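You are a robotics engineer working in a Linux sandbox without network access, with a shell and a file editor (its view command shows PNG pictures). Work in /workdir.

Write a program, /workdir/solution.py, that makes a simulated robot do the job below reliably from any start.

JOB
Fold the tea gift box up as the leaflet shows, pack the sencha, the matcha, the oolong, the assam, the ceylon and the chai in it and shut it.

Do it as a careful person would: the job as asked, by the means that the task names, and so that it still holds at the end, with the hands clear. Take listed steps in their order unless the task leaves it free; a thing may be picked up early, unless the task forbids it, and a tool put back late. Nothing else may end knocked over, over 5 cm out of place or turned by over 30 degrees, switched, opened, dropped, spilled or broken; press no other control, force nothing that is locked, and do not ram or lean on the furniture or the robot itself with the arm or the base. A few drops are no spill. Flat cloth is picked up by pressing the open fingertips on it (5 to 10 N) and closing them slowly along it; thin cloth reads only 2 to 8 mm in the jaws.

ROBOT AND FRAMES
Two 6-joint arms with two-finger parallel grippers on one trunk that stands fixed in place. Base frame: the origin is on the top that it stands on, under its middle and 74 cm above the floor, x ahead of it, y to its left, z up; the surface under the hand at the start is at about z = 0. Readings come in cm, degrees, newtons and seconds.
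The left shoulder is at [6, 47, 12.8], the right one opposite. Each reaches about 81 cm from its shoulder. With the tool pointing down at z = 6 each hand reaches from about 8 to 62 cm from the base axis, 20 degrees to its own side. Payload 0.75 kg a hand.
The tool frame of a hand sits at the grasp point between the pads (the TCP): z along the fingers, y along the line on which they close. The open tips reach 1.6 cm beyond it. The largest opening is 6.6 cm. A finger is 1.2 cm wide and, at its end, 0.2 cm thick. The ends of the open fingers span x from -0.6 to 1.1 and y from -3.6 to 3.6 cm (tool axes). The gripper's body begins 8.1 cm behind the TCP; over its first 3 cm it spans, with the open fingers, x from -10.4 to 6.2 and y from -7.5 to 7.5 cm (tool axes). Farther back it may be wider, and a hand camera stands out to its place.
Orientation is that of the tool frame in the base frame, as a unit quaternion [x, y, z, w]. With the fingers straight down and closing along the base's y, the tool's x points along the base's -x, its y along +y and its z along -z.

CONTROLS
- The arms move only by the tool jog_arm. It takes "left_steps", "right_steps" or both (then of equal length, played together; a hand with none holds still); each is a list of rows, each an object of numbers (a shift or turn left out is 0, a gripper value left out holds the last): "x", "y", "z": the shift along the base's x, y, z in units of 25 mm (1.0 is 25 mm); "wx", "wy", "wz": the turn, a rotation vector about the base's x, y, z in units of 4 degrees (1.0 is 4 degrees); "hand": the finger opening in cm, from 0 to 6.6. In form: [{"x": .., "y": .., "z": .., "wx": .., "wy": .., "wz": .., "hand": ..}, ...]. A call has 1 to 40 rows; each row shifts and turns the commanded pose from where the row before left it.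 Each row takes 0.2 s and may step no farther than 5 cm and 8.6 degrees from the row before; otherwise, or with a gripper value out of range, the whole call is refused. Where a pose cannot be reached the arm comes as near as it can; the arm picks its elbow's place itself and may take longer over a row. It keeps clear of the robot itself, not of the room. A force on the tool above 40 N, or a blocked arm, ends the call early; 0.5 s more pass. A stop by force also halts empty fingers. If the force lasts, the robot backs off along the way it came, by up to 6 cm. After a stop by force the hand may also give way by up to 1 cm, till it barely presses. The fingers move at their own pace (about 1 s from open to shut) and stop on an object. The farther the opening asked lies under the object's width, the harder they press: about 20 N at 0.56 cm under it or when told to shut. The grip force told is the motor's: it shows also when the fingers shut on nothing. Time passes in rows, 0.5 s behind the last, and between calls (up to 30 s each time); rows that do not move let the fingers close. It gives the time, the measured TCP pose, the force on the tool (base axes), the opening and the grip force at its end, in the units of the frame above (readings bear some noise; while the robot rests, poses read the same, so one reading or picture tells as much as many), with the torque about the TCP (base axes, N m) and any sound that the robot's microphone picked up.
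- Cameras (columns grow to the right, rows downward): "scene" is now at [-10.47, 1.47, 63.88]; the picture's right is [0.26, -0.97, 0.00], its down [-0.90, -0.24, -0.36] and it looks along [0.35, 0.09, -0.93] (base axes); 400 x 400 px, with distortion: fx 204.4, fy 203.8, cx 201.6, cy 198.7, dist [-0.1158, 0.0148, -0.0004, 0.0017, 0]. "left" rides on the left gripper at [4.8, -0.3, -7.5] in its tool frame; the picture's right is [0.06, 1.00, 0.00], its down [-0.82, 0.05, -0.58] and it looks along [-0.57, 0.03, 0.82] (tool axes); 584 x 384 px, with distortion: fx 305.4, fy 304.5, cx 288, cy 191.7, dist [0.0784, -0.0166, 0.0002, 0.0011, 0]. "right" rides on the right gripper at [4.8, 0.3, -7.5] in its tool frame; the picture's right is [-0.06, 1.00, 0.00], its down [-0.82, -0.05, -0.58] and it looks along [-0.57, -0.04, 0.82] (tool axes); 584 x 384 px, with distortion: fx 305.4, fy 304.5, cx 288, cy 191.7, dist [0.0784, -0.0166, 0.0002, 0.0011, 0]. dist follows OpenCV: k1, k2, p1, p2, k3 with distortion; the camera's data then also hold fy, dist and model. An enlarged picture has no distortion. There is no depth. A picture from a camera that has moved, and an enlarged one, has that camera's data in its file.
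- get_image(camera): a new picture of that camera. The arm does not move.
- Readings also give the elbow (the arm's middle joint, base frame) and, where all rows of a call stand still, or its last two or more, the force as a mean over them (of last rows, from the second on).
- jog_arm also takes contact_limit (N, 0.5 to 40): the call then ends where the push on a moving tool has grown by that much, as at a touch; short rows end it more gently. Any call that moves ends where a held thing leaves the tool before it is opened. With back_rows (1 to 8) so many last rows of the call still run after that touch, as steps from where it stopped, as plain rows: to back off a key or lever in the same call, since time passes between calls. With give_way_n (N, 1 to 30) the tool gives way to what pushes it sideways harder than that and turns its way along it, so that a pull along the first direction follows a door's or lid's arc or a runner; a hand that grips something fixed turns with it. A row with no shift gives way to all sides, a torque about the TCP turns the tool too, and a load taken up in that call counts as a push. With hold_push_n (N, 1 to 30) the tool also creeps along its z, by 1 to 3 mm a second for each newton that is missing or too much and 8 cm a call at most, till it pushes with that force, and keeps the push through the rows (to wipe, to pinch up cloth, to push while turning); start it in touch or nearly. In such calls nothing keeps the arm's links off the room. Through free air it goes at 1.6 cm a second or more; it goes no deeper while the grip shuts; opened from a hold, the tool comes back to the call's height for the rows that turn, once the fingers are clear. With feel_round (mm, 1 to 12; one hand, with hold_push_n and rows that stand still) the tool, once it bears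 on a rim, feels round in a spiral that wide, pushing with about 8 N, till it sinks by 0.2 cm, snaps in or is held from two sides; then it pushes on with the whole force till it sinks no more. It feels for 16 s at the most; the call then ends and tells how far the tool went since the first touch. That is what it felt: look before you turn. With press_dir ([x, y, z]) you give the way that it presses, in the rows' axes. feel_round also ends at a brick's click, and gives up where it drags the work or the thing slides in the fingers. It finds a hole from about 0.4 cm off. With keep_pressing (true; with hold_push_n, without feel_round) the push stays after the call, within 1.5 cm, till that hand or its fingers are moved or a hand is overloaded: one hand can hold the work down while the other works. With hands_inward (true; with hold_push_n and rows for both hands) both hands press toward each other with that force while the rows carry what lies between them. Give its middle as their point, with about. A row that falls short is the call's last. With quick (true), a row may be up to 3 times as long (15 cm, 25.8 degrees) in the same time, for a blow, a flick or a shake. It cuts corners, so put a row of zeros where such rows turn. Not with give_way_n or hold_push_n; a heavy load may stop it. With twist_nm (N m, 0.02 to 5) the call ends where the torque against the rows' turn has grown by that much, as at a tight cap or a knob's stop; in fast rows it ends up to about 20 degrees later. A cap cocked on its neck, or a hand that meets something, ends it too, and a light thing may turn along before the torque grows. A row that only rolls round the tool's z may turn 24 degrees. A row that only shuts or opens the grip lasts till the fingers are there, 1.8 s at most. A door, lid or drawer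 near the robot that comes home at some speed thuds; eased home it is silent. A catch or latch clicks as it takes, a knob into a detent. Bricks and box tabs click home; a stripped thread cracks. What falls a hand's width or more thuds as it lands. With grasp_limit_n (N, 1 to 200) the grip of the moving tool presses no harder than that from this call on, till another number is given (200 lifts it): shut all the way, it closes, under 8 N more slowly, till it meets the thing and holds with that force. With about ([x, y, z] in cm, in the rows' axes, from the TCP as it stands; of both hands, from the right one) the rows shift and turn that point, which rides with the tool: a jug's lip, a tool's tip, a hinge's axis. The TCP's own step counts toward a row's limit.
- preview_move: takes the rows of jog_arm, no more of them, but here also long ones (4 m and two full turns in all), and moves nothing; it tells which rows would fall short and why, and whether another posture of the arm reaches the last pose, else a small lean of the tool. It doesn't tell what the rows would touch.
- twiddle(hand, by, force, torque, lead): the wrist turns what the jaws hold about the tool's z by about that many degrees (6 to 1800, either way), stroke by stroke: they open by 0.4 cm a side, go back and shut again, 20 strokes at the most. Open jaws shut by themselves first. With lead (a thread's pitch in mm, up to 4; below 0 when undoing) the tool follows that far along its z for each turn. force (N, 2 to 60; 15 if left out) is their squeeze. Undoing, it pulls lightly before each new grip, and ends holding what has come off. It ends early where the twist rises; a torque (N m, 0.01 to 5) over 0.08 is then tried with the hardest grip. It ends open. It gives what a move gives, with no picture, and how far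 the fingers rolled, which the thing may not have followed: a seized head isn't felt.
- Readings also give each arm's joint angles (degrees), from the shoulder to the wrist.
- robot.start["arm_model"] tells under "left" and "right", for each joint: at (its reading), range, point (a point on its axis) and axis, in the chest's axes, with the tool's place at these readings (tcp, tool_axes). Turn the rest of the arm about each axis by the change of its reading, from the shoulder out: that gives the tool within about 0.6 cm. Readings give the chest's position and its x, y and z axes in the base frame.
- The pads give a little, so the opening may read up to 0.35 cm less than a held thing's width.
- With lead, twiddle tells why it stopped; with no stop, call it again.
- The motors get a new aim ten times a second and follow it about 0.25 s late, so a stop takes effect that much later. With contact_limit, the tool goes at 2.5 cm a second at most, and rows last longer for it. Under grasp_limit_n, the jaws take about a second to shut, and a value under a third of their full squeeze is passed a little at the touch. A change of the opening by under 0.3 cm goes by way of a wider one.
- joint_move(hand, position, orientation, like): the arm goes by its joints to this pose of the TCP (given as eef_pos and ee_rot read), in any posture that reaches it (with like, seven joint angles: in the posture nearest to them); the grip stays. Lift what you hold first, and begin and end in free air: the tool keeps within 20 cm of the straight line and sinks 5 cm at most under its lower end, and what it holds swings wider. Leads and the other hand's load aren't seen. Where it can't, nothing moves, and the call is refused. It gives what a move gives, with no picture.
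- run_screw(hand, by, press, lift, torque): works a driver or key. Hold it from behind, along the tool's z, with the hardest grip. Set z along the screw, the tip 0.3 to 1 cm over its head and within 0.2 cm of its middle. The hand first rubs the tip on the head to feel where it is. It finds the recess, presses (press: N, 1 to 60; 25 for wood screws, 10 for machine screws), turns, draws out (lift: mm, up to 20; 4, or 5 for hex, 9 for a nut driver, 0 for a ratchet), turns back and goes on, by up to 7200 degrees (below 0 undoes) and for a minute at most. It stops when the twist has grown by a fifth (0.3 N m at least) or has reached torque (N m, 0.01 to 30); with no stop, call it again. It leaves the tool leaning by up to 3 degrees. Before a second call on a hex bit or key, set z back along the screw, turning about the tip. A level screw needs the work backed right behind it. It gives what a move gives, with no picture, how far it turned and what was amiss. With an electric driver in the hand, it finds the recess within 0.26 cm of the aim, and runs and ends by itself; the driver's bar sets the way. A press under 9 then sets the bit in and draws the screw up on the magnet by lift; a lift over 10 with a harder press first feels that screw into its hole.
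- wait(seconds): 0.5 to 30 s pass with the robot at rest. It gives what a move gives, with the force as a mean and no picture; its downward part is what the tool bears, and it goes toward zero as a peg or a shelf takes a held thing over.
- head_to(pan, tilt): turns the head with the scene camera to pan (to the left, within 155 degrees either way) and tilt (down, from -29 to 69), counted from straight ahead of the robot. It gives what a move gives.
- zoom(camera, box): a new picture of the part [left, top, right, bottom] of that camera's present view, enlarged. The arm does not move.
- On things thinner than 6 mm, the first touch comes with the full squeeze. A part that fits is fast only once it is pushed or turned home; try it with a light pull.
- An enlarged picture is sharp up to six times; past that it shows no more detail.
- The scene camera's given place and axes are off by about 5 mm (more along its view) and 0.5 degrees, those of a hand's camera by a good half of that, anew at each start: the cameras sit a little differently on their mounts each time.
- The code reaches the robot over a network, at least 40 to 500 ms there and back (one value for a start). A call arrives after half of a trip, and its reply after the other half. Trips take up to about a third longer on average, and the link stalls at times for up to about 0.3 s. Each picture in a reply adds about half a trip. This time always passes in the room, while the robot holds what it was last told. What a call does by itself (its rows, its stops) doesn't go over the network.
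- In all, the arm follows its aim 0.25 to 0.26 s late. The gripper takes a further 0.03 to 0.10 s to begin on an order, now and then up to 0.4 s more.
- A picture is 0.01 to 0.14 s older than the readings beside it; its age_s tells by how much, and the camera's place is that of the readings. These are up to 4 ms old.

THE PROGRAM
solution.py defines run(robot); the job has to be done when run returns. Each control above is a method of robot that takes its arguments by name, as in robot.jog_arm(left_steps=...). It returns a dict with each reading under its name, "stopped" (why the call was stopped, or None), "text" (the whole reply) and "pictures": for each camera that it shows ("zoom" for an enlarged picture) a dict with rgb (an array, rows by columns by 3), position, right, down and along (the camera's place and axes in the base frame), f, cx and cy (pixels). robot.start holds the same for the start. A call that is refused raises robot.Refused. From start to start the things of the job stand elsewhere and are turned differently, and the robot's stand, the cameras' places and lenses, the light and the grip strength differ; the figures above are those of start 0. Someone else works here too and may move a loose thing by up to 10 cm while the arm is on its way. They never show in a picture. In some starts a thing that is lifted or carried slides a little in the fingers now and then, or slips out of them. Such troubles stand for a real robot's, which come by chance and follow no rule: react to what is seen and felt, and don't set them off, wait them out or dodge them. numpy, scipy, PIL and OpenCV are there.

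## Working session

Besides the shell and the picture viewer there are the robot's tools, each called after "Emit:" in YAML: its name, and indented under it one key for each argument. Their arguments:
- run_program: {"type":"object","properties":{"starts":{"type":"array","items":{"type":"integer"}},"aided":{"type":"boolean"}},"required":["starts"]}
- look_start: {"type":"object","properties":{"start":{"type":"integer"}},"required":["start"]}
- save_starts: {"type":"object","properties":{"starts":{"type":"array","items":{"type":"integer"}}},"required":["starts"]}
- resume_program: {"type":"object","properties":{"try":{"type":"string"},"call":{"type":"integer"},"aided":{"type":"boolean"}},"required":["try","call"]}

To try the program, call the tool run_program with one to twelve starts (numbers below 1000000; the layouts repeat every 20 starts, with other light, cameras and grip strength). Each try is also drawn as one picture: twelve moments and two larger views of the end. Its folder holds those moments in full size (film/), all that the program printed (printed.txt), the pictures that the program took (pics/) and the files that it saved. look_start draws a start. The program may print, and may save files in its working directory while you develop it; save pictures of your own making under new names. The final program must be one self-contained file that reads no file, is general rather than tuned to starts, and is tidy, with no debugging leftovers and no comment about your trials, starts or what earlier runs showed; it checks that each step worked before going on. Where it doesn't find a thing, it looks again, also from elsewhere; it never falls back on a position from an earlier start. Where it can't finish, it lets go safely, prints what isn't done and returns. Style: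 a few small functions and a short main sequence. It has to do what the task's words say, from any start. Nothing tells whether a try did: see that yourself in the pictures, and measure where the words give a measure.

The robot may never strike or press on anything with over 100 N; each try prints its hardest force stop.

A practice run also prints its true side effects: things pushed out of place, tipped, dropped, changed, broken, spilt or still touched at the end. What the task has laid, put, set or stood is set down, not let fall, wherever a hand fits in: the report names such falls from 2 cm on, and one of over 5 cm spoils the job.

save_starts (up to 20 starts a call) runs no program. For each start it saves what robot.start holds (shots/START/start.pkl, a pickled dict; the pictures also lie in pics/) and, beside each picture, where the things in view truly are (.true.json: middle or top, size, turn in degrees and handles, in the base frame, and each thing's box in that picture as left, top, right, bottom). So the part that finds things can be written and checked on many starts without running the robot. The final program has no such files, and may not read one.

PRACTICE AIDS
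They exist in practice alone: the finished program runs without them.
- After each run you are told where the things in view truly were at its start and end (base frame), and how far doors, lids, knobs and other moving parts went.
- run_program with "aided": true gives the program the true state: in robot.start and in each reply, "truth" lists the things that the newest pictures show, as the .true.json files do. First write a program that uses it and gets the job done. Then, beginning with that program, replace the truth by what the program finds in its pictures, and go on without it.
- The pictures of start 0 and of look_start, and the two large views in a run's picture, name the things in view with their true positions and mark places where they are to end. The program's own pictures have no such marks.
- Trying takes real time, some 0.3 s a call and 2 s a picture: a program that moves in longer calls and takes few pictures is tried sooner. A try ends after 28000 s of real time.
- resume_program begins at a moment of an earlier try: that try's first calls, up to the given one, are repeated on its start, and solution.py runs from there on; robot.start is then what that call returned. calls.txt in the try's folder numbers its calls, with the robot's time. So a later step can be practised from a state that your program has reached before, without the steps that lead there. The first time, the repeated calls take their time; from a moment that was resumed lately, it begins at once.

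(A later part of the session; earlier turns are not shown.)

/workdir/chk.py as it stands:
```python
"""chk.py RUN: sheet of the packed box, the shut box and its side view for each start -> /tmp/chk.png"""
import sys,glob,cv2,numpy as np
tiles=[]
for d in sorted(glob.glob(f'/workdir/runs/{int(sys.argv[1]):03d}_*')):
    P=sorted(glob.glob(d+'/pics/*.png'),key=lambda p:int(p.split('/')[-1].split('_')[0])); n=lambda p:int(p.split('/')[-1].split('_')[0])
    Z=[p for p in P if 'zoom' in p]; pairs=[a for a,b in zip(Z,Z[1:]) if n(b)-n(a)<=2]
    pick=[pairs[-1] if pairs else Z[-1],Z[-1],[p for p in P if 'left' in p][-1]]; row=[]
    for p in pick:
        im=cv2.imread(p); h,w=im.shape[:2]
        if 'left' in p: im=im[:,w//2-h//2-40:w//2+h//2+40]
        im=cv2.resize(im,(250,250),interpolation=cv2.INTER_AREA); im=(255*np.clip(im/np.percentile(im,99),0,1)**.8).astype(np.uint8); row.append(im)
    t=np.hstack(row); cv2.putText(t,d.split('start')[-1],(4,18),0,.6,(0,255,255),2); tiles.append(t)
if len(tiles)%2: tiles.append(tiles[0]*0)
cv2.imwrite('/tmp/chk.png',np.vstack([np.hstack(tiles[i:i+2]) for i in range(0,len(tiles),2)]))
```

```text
truly, at the start (base frame, cm): tea gift box middle [16.5, 4.8, 0.2], turned -97.0 degrees; sencha middle [5.3, 27.3, 1.0], turned -110.0 degrees; tea gift box inside top [16.6, 4.8, 0.3], turned -97.0 degrees; matcha middle [2.6, -10.8, 1.0], turned -93.0 degrees; oolong middle [12.5, 29.1, 1.0], turned -69.0 degrees; assam middle [10.7, -16.1, 1.0], turned -100.0 degrees; ceylon middle [19.4, 29.3, 1.0], turned -93.0 degrees; chai middle [24.0, -14.8, 1.0], turned -103.0 degrees; orange t-shirt middle [41.0, 52.3, 2.2], its own corners (two of the hem, then the upper outer ends) [[38.7, 57.3, 0.3], [41.6, 51.9, 0.2], [34.8, 49.1, 0.1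], [52.5, 56.7, 0.2]], the middle of its top edge [44.5, 47.8, 0.2], 22% lying open; teal shorts middle [16.4, 70.5, 1.8], its own corners (two of the hem, then the upper outer ends) [[10.8, 71.4, 0.1], [20.5, 72.1, 0.1], [27.8, 71.3, 0.2], [20.8, 67.9, 0.1]], the middle of its top edge [28.2, 65.2, 0.6], 41% lying open; tea gift box left back ear middle [26.5, 14.1, 0.2], turned to 0.0 degrees (shut 90.0, open 0.0); tea gift box left lid wing middle [35.1, 12.0, 0.2], turned to 0.0 degrees (shut 90.0, open 0.0); tea gift box left side middle [17.7, 15.2, 0.2], turned to -0.0 degrees (shut 90.0, open 0.0)
truly, at the end (base frame, cm): tea gift box middle [16.4, 10.0, 0.2], turned -96.0 degrees; tea gift box inside top [16.6, 10.0, 0.3], turned -96.0 degrees; tea gift box left side middle [17.3, 18.1, 2.4], turned to 89.2 degrees (shut 90.0, open 0.0); tea gift box left lid wing middle [17.6, 17.4, 2.9], turned to 96.6 degrees (shut 90.0, open 0.0); tea gift box left back ear middle [23.3, 14.9, 2.4], turned to 89.4 degrees (shut 90.0, open 0.0); orange t-shirt middle [41.0, 52.3, 2.2], its own corners (two of the hem, then the upper outer ends) [[38.7, 57.3, 0.3], [41.6, 51.9, 0.2], [34.8, 49.1, 0.1], [52.5, 56.7, 0.2]], the middle of its top edge [44.5, 47.8, 0.2], 22% lying open; tea gift box lid middle [17.1, 9.9, 4.6], turned to 92.9 degrees (shut 90.0, open 0.0); tea gift box back wall middle [23.1, 9.2, 2.4], turned to 87.5 degrees (shut 90.0, open 0.0); tea gift box wall top middle [10.1, 10.6, 4.7], turned to 86.6 degrees (shut 90.0, open 0.0); tea gift box lid flap middle [10.9, 10.6, 2.8], turned to 86.7 degrees (shut 90.0, open 0.0); tea gift box inner wall middle [10.5, 10.6, 2.5], turned to 92.5 degrees (shut 90.0, open 0.0); tea gift box front wall middle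 [9.8, 10.7, 2.4], turned to 89.3 degrees (shut 90.0, open 0.0); tea gift box right side middle [15.5, 1.8, 2.4], turned to 89.2 degrees (shut 90.0, open 0.0); tea gift box right back ear middle [22.1, 3.7, 2.4], turned to 89.4 degrees (shut 90.0, open 0.0); tea gift box right lid wing middle [16.0, 2.4, 2.9], turned to 95.9 degrees (shut 90.0, open 0.0); teal shorts middle [16.4, 70.5, 1.8], its own corners (two of the hem, then the upper outer ends) [[10.8, 71.4, 0.1], [20.5, 72.1, 0.1], [27.8, 71.3, 0.2], [20.8, 67.9, 0.1]], the middle of its top edge [28.2, 65.2, 0.6], 41% lying open
truly, parts that move: tea gift box left back ear turns from 90 (shut) to 0 (open) degrees: 0 at the start, -23.6 to 94 on the way, 89.4 at the end; tea gift box left lid wing turns from 90 (shut) to 0 (open) degrees: 0 at the start, 0 to 172 on the way, 96.6 at the end; tea gift box left side turns from 90 (shut) to 0 (open) degrees: -0 at the start, -0 to 144.6 on the way, 89.2 at the end; tea gift box right side turns from 90 (shut) to 0 (open) degrees: -0 at the start, -0 to 143.3 on the way, 89.2 at the end; tea gift box left front ear turns from 90 (shut) to 0 (open) degrees: -0 at the start, -23.4 to 114.7 on the way, 89.6 at the end; tea gift box right front ear turns from 90 (shut) to 0 (open) degrees: -0 at the start, -19.8 to 115.7 on the way, 89.6 at the end; tea gift box right back ear turns from 90 (shut) to 0 (open) degrees: 0 at the start, -19.8 to 95 on the way, 89.4 at the end; tea gift box front wall turns from 90 (shut) to 0 (open) degrees: -0 at the start, -0 to 90.3 on the way, 89.3 at the end
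The box is folded, packed and shut.

start 215: the program ran to its end; ended at 615 s after 284 calls; force stops 0; side effects: none; picture: runs/094_start215/film.png
truly, at the start (base frame, cm): tea gift box middle [16.7, 6.9, 0.2], turned -81.0 degrees; sencha middle [6.7, 29.8, 1.0], turned -87.0 degrees; tea gift box inside top [16.9, 7.0, 0.3], turned -81.0 degrees; matcha middle [3.1, -14.5, 1.0], turned -75.0 degrees; oolong middle [12.9, 30.8, 1.0], turned -99.0 degrees; assam middle [14.2, -16.1, 1.0], turned -87.0 degrees; ceylon middle [23.2, 27.3, 1.0], turned -66.0 degrees; chai middle [23.3, -11.9, 1.0], turned -90.0 degrees; tea gift box right back ear middle [27.2, -1.9, 0.2], turned to 0.0 degrees (shut 90.0, open 0.0); tea gift box back wall middle [25.6, 8.4, 0.2], turned to 0.0 degrees (shut 90.0, open 0.0); tea gift box right lid wing middle [35.6, 0.5, 0.2], turned to 0.0 degrees (shut 90.0, open 0.0); tea gift box lid middle [33.9, 9.7, 0.2], turned to 0.0 degrees (shut 90.0, open 0.0); tea gift box right side middle [18.4, -3.3, 0.2], turned to -0.0 degrees (shut 90.0, open 0.0); tea gift box lid flap middle [41.7, 11.0, 0.2], turned to -0.1 degrees (shut 90.0, open 0.0); tea gift box left back ear middle [23.8, 18.6, 0.2], turned to 0.0 degrees (shut 90.0, open 0.0); tea gift box left lid wing middle [32.6, 19.0, 0.2], turned to 0.0 degrees (shut 90.0, open 0.0)
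truly, at the end (base frame, cm): tea gift box middle [13.9, 10.7, 0.2], turned -98.0 degrees; tea gift box inside top [14.0, 10.6, 0.3], turned -98.0 degrees; tea gift box left side middle [15.1, 18.7, 2.4], turned to 89.6 degrees (shut 90.0, open 0.0); tea gift box left lid wing middle [15.4, 18.1, 2.8], turned to 94.4 degrees (shut 90.0, open 0.0); orange t-shirt middle [41.0, 52.3, 2.2], its own corners (two of the hem, then the upper outer ends) [[38.7, 57.3, 0.3], [41.6, 51.9, 0.2], [34.8, 49.1, 0.1], [52.5, 56.7, 0.2]], the middle of its top edge [44.5, 47.8, 0.2], 22% lying open; tea gift box back wall middle [20.5, 9.7, 2.4], turned to 87.4 degrees (shut 90.0, open 0.0); tea gift box lid middle [14.6, 10.6, 4.5], turned to 94.0 degrees (shut 90.0, open 0.0); tea gift box wall top middle [7.6, 11.6, 4.7], turned to 84.5 degrees (shut 90.0, open 0.0); tea gift box lid flap middle [8.4, 11.5, 2.6], turned to 85.7 degrees (shut 90.0, open 0.0); tea gift box inner wall middle [8.0, 11.5, 2.5], turned to 94.6 degrees (shut 90.0, open 0.0); tea gift box front wall middle [7.2, 11.6, 2.4], turned to 89.4 degrees (shut 90.0, open 0.0); tea gift box right back ear middle [19.3, 4.2, 2.4], turned to 90.0 degrees (shut 90.0, open 0.0); tea gift box right side middle [12.7, 2.6, 2.4], turned to 89.6 degrees (shut 90.0, open 0.0); tea gift box right lid wing middle [13.2, 3.2, 2.8], turned to 96.6 degrees (shut 90.0, open 0.0); box leaflet middle [51.1, 13.4, 13.3], turned -84.0 degrees; teal shorts middle [16.4, 70.5, 1.8], its own corners (two of the hem, then the upper outer ends) [[10.8, 71.4, 0.1], [20.5, 72.1, 0.1], [27.8, 71.3, 0.2], [20.8, 67.9, 0.1]], the middle of its top edge [28.2, 65.2, 0.6], 41% lying open
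truly, parts that move: tea gift box right back ear turns from 90 (shut) to 0 (open) degrees: 0 at the start, -22 to 95 on the way, 90 at the end; tea gift box back wall turns from 90 (shut) to 0 (open) degrees: 0 at the start, -2.8 to 90.6 on the way, 87.4 at the end; tea gift box right lid wing turns from 90 (shut) to 0 (open) degrees: 0 at the start, 0 to 172 on the way, 96.6 at the end; tea gift box lid turns from 90 (shut) to 0 (open) degrees: 0 at the start, -0.6 to 94 on the way, 94 at the end; tea gift box right side turns from 90 (shut) to 0 (open) degrees: -0 at the start, -0 to 144.2 on the way, 89.6 at the end; tea gift box lid flap turns from 90 (shut) to 0 (open) degrees: -0.1 at the start, -0.1 to 120.6 on the way, 85.7 at the end; tea gift box left back ear turns from 90 (shut) to 0 (open) degrees: 0 at the start, -33.7 to 92.9 on the way, 90.1 at the end; tea gift box left lid wing turns from 90 (shut) to 0 (open) degrees: 0 at the start, 0 to 169.3 on the way, 94.4 at the end
The box is folded, packed and shut.

start 217: the program ran to its end; ended at 599 s after 279 calls; force stops 0; side effects: none; picture: runs/094_start217/film.png
truly, at the start (base frame, cm): tea gift box middle [17.0, 3.1, 0.2], turned -85.0 degrees; sencha middle [6.6, 30.2, 1.0], turned -122.0 degrees; tea gift box inside top [17.2, 3.2, 0.3], turned -85.0 degrees; matcha middle [3.5, -13.8, 1.0], turned -93.0 degrees; oolong middle [15.3, 30.8, 1.0], turned -103.0 degrees; assam middle [10.5, -14.8, 1.0], turned -95.0 degrees; ceylon middle [22.1, 26.4, 1.0], turned -85.0 degrees; chai middle [19.9, -14.0, 1.0], turned -94.0 degrees; tea gift box right back ear middle [26.7, -6.5, 0.2], turned to 0.0 degrees (shut 90.0, open 0.0); tea gift box right lid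 wing middle [35.3, -4.8, 0.2], turned to 0.0 degrees (shut 90.0, open 0.0); tea gift box back wall middle [25.9, 3.9, 0.2], turned to 0.0 degrees (shut 90.0, open 0.0); tea gift box lid middle [34.3, 4.6, 0.2], turned to 0.0 degrees (shut 90.0, open 0.0); tea gift box right side middle [17.9, -7.2, 0.2], turned to -0.0 degrees (shut 90.0, open 0.0); tea gift box lid flap middle [42.2, 5.2, 0.2], turned to -0.1 degrees (shut 90.0, open 0.0); orange t-shirt middle [41.0, 52.4, 2.2], its own corners (two of the hem, then the upper outer ends) [[38.6, 57.4, 0.3], [41.6, 51.9, 0.2], [34.8, 49.1, 0.1], [52.5, 56.7, 0.2]], the middle of its top edge [44.5, 47.8, 0.2], 22% lying open; tea gift box left lid wing middle [33.8, 13.9, 0.2], turned to 0.0 degrees (shut 90.0, open 0.0)
truly, at the end (base frame, cm): tea gift box middle [14.9, 9.9, 0.2], turned -99.0 degrees; tea gift box inside top [15.1, 9.9, 0.3], turned -99.0 degrees; tea gift box left side middle [16.2, 18.0, 2.4], turned to 89.6 degrees (shut 90.0, open 0.0); tea gift box left lid wing middle [16.5, 17.3, 2.8], turned to 95.9 degrees (shut 90.0, open 0.0); orange t-shirt middle [41.0, 52.4, 2.2], its own corners (two of the hem, then the upper outer ends) [[38.6, 57.4, 0.3], [41.6, 51.9, 0.2], [34.8, 49.1, 0.1], [52.5, 56.7, 0.2]], the middle of its top edge [44.5, 47.8, 0.2], 22% lying open; tea gift box back wall middle [21.6, 8.9, 2.4], turned to 87.3 degrees (shut 90.0, open 0.0); tea gift box lid middle [15.6, 9.8, 4.5], turned to 94.2 degrees (shut 90.0, open 0.0); tea gift box wall top middle [8.7, 10.8, 4.7], turned to 87.4 degrees (shut 90.0, open 0.0); tea gift box right back ear middle [20.4, 3.4, 2.4], turned to 89.4 degrees (shut 90.0, open 0.0); tea gift box lid flap middle [9.5, 10.7, 2.5], turned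 to 85.4 degrees (shut 90.0, open 0.0); tea gift box inner wall middle [9.0, 10.8, 2.5], turned to 91.7 degrees (shut 90.0, open 0.0); tea gift box right side middle [13.7, 1.8, 2.4], turned to 89.6 degrees (shut 90.0, open 0.0); tea gift box right lid wing middle [14.3, 2.4, 2.8], turned to 96.5 degrees (shut 90.0, open 0.0); tea gift box front wall middle [8.3, 10.9, 2.4], turned to 89.3 degrees (shut 90.0, open 0.0); box leaflet middle [51.9, 6.8, 13.3], turned -90.0 degrees; teal shorts middle [16.3, 70.5, 1.8], its own corners (two of the hem, then the upper outer ends) [[10.8, 71.4, 0.1], [20.4, 72.1, 0.1], [27.8, 71.3, 0.2], [20.8, 67.9, 0.1]], the middle of its top edge [28.2, 65.2, 0.6], 41% lying open
truly, parts that move: tea gift box right back ear turns from 90 (shut) to 0 (open) degrees: 0 at the start, -23.1 to 92.6 on the way, 89.4 at the end; tea gift box right lid wing turns from 90 (shut) to 0 (open) degrees: 0 at the start, 0 to 172 on the way, 96.5 at the end; tea gift box back wall turns from 90 (shut) to 0 (open) degrees: 0 at the start, -2.2 to 90.6 on the way, 87.3 at the end; tea gift box lid turns from 90 (shut) to 0 (open) degrees: 0 at the start, -0.6 to 94.2 on the way, 94.2 at the end; tea gift box right side turns from 90 (shut) to 0 (open) degrees: -0 at the start, -0 to 144.5 on the way, 89.6 at the end; tea gift box lid flap turns from 90 (shut) to 0 (open) degrees: -0.1 at the start, -0.1 to 117.9 on the way, 85.4 at the end; tea gift box left lid wing turns from 90 (shut) to 0 (open) degrees: 0 at the start, 0 to 172 on the way, 95.9 at the end; tea gift box left side turns from 90 (shut) to 0 (open) degrees: -0 at the start, -0 to 146.8 on the way, 89.6 at the end
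The box is folded, packed and shut.

start 218: the program ran to its end; ended at 699 s after 292 calls; force stops 0; side effects: none; picture: runs/094_start218/film.png
truly, at the start (base frame, cm): tea gift box middle [16.5, 8.5, 0.2], turned -96.0 degrees; sencha middle [3.8, 27.6, 1.0], turned -71.0 degrees; tea gift box inside top [16.6, 8.5, 0.3], turned -96.0 degrees; matcha middle [3.8, -13.7, 1.0], turned -103.0 degrees; oolong middle [15.2, 26.7, 1.0], turned -93.0 degrees; assam middle [14.8, -14.3, 1.0], turned -84.0 degrees; ceylon middle [21.3, 30.8, 1.0], turned -97.0 degrees; chai middle [22.7, -16.1, 1.0], turned -93.0 degrees; tea gift box left back ear middle [26.4, 17.9, 0.2], turned to 0.0 degrees (shut 90.0, open 0.0); orange t-shirt middle [41.0, 52.3, 2.2], its own corners (two of the hem, then the upper outer ends) [[38.7, 57.3, 0.3], [41.6, 51.9, 0.2], [34.8, 49.1, 0.1], [52.5, 56.7, 0.2]], the middle of its top edge [44.5, 47.8, 0.2], 22% lying open; tea gift box left lid wing middle [35.0, 16.0, 0.2], turned to 0.0 degrees (shut 90.0, open 0.0); tea gift box left side middle [17.6, 18.9, 0.2], turned to -0.0 degrees (shut 90.0, open 0.0); tea gift box left front ear middle [8.4, 19.9, 0.2], turned to -0.0 degrees (shut 90.0, open 0.0); tea gift box back wall middle [25.3, 7.6, 0.2], turned to 0.0 degrees (shut 90.0, open 0.0); tea gift box lid middle [33.7, 6.7, 0.2], turned to 0.0 degrees (shut 90.0, open 0.0); tea gift box lid flap middle [41.6, 5.9, 0.2], turned to -0.1 degrees (shut 90.0, open 0.0)
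truly, at the end (base frame, cm): tea gift box middle [12.9, 11.3, 0.2], turned -99.0 degrees; tea gift box inside top [13.0, 11.2, 0.3], turned -99.0 degrees; tea gift box left side middle [14.2, 19.3, 2.4], turned to 89.6 degrees (shut 90.0, open 0.0); tea gift box left lid wing middle [14.6, 18.7, 2.7], turned to 93.7 degrees (shut 90.0, open 0.0); orange t-shirt middle [41.0, 52.3, 2.2], its own corners (two of the hem, then the upper outer ends) [[38.7, 57.3, 0.3], [41.6, 51.9, 0.2], [34.8, 49.1, 0.1], [52.5, 56.7, 0.2]], the middle of its top edge [44.5, 47.8, 0.2], 22% lying open; tea gift box back wall middle [19.6, 10.2, 2.4], turned to 87.4 degrees (shut 90.0, open 0.0); tea gift box lid middle [13.6, 11.2, 4.4], turned to 94.7 degrees (shut 90.0, open 0.0); tea gift box wall top middle [6.6, 12.3, 4.7], turned to 86.3 degrees (shut 90.0, open 0.0); tea gift box lid flap middle [7.4, 12.1, 2.4], turned to 85.0 degrees (shut 90.0, open 0.0); tea gift box inner wall middle [7.0, 12.2, 2.5], turned to 92.8 degrees (shut 90.0, open 0.0); tea gift box front wall middle [6.3, 12.3, 2.4], turned to 89.4 degrees (shut 90.0, open 0.0); tea gift box right back ear middle [18.2, 4.7, 2.4], turned to 89.7 degrees (shut 90.0, open 0.0); tea gift box right side middle [11.6, 3.2, 2.4], turned to 89.6 degrees (shut 90.0, open 0.0); tea gift box right lid wing middle [12.2, 3.8, 2.8], turned to 96.7 degrees (shut 90.0, open 0.0); box leaflet middle [51.7, 7.0, 13.3], turned -100.0 degrees; teal shorts middle [16.4, 70.5, 1.8], its own corners (two of the hem, then the upper outer ends) [[10.8, 71.4, 0.1], [20.5, 72.1, 0.1], [27.8, 71.3, 0.2], [20.8, 67.9, 0.1]], the middle of its top edge [28.2, 65.2, 0.6], 41% lying open
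truly, parts that move: tea gift box left back ear turns from 90 (shut) to 0 (open) degrees: 0 at the start, -32 to 94.6 on the way, 89.9 at the end; tea gift box left lid wing turns from 90 (shut) to 0 (open) degrees: 0 at the start, 0 to 167.5 on the way, 93.7 at the end; tea gift box left side turns from 90 (shut) to 0 (open) degrees: -0 at the start, -0 to 147.6 on the way, 89.6 at the end; tea gift box left front ear turns from 90 (shut) to 0 (open) degrees: -0 at the start, -31.2 to 114.7 on the way, 89.6 at the end; tea gift box back wall turns from 90 (shut) to 0 (open) degrees: 0 at the start, -2.8 to 90.7 on the way, 87.4 at the end; tea gift box lid turns from 90 (shut) to 0 (open) degrees: 0 at the start, -0.3 to 94.7 on the way, 94.7 at the end; tea gift box lid flap turns from 90 (shut) to 0 (open) degrees: -0.1 at the start, -0.1 to 119.7 on the way, 85 at the end; tea gift box right side turns from 90 (shut) to 0 (open) degrees: -0 at the start, -0 to 141.9 on the way, 89.6 at the end
The box is folded, packed and shut.
```

```bash
cd /workdir && cmp solution.py old/final_v093.py && echo same && wc solution.py && python3 chk.py 094; ls runs | tail -15; grep -n -i -E "stop|force" runs/094_start211/calls.txt | head -20; cat runs/094_start211/printed.txt | tail -20; cat runs/094_start213/printed.txt | tail
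```

```text
same
 1605 10339 78619 solution.py
093_start181
093_start182
093_start184
094_start203
094_start205
094_start206
094_start207
094_start208
094_start209
094_start210
094_start211
094_start213
094_start215
094_start217
094_start218
The box is folded, packed and shut.
The box is folded, packed and shut.
```

View /tmp/chk.png

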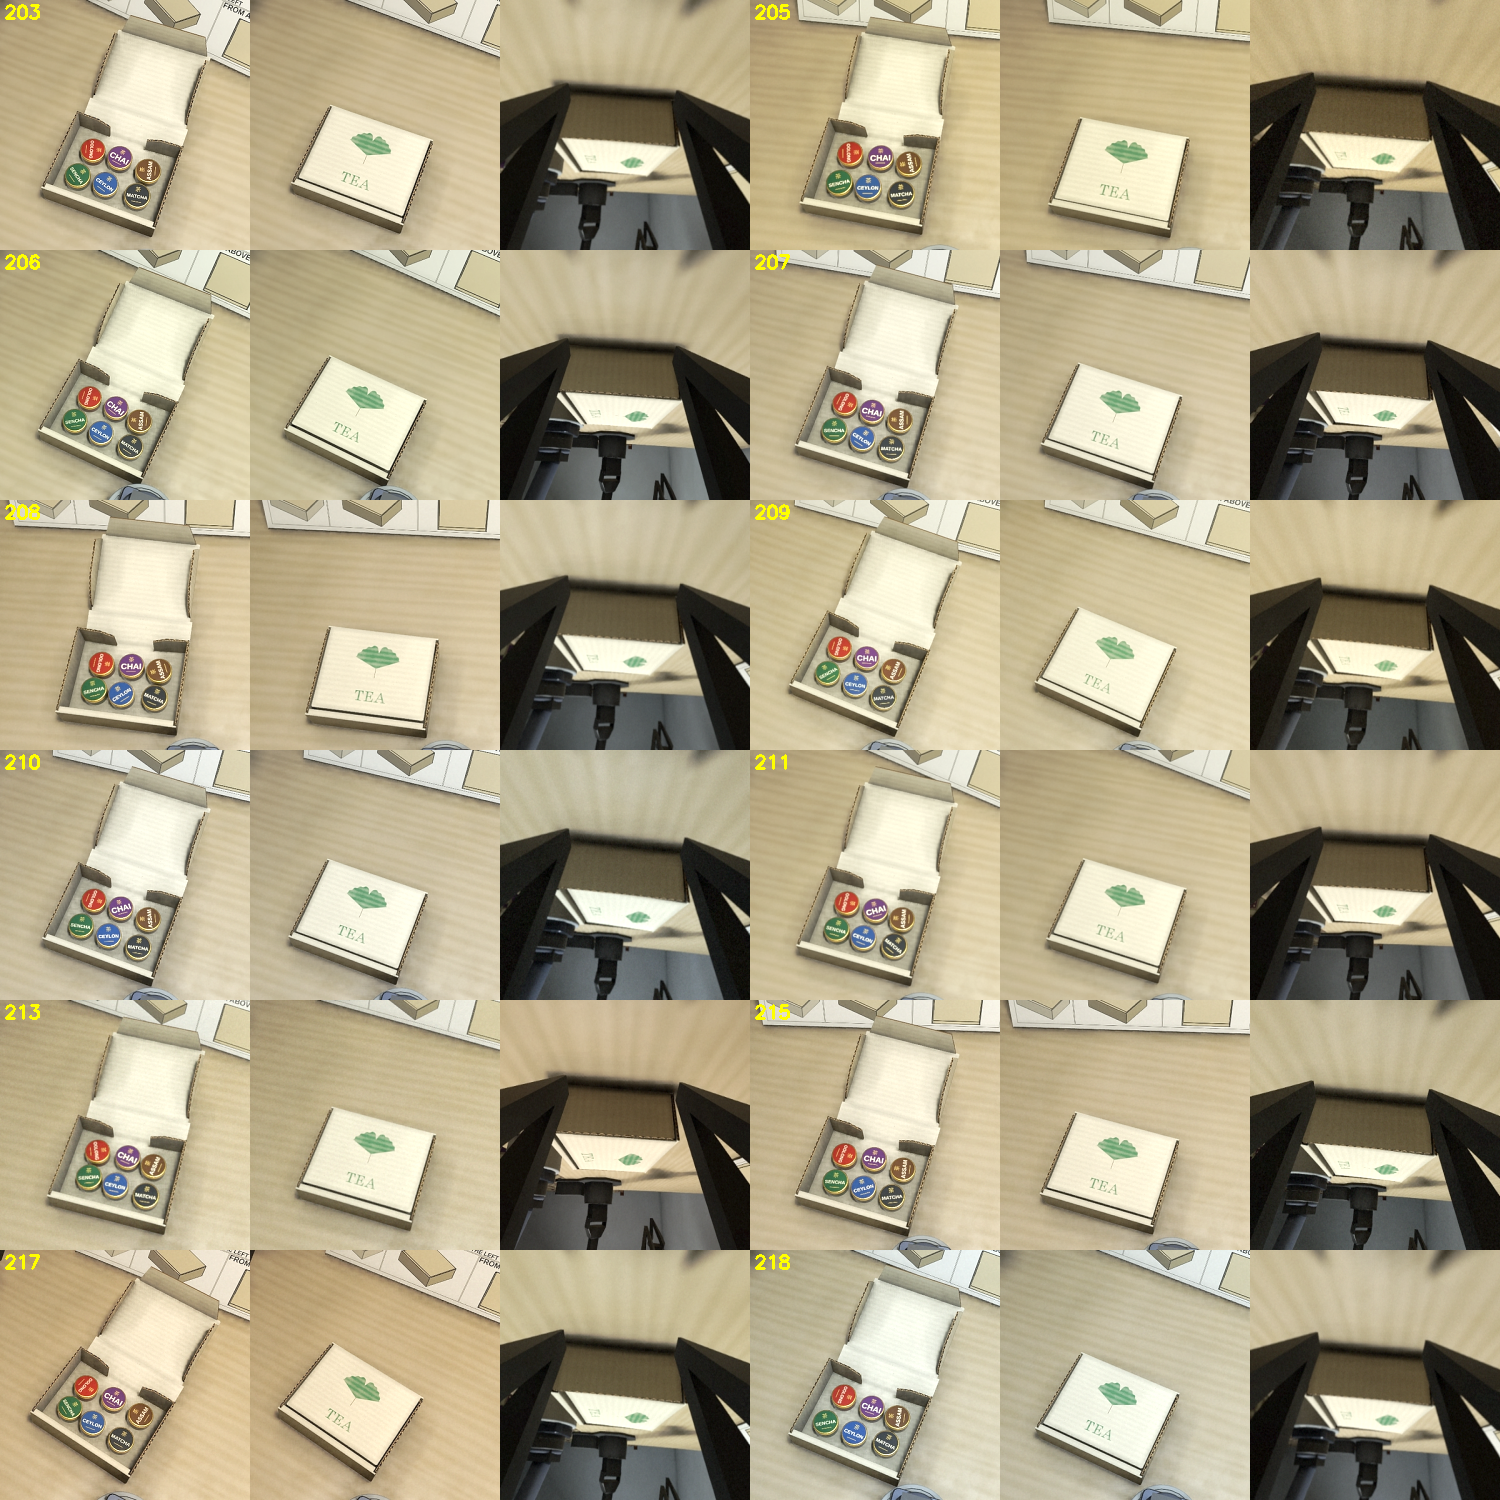

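```bash
cd /workdir && ls runs/094_start211 runs/094_start213; wc -l runs/094_start211/calls.txt; head -30 runs/094_start211/calls.txt | cut -c1-220; cat chk.py
```

```text
runs/094_start211:
calls.txt
film
film.png
pics
printed.txt
solution.py

runs/094_start213:
calls.txt
film
film.png
pics
printed.txt
solution.py
298 runs/094_start211/calls.txt
1 3.1 s jog_arm
2 3.4 s zoom
3 5.7 s jog_arm
4 5.9 s get_image
5 6.3 s get_image
6 7.3 s get_image
7 7.6 s get_image
8 10.9 s jog_arm
9 11.2 s get_image
10 12.2 s get_image
11 15.7 s jog_arm
12 15.9 s get_image
13 16.9 s get_image
14 20.8 s jog_arm
15 21.7 s jog_arm
16 22.1 s get_image
17 24.5 s jog_arm
18 26.7 s jog_arm
19 31.3 s jog_arm
20 33.8 s jog_arm
21 34.0 s zoom
22 38.1 s jog_arm
23 38.3 s get_image
24 40.5 s jog_arm
25 42.6 s jog_arm
26 46.1 s jog_arm
27 48.7 s jog_arm
28 48.9 s zoom
29 50.8 s jog_arm
30 51.0 s get_image
"""chk.py RUN: sheet of the packed box, the shut box and its side view for each start -> /tmp/chk.png"""
import sys,glob,cv2,numpy as np
tiles=[]
for d in sorted(glob.glob(f'/workdir/runs/{int(sys.argv[1]):03d}_*')):
    P=sorted(glob.glob(d+'/pics/*.png'),key=lambda p:int(p.split('/')[-1].split('_')[0])); n=lambda p:int(p.split('/')[-1].split('_')[0])
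    Z=[p for p in P if 'zoom' in p]; pairs=[a for a,b in zip(Z,Z[1:]) if n(b)-n(a)<=2]
    pick=[pairs[-1] if pairs else Z[-1],Z[-1],[p for p in P if 'left' in p][-1]]; row=[]
    for p in pick:
        im=cv2.imread(p); h,w=im.shape[:2]
        if 'left' in p: im=im[:,w//2-h//2-40:w//2+h//2+40]
        im=cv2.resize(im,(250,250),interpolation=cv2.INTER_AREA); im=(255*np.clip(im/np.percentile(im,99),0,1)**.8).astype(np.uint8); row.append(im)
    t=np.hstack(row); cv2.putText(t,d.split('start')[-1],(4,18),0,.6,(0,255,255),2); tiles.append(t)
if len(tiles)%2: tiles.append(tiles[0]*0)
cv2.imwrite('/tmp/chk.png',np.vstack([np.hstack(tiles[i:i+2]) for i in range(0,len(tiles),2)]))
```

```bash
cd /workdir && ls runs | sed 's/.*start//' | sort -n | uniq | tr '\n' ' '; echo; ls shots 2>/dev/null | sort -n | tr '\n' ' '
```

```text
0 1 2 3 4 5 6 7 8 9 10 11 12 13 14 15 16 17 18 19 20 21 22 23 24 25 26 28 32 33 35 38 100 101 102 103 104 105 106 107 108 109 110 111 112 113 114 115 116 117 118 119 120 121 122 123 124 125 126 127 128 129 130 131 132 133 135 142 143 144 145 146 147 148 149 150 151 152 153 160 161 162 163 164 165 166 167 168 169 170 171 172 173 174 175 176 177 178 179 180 181 182 184 203 205 206 207 208 209 210 211 213 215 217 218 
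0 1 2 3 4 5 6 7 8 9 10 11 12 13 14 15 16 17 18 19 
```

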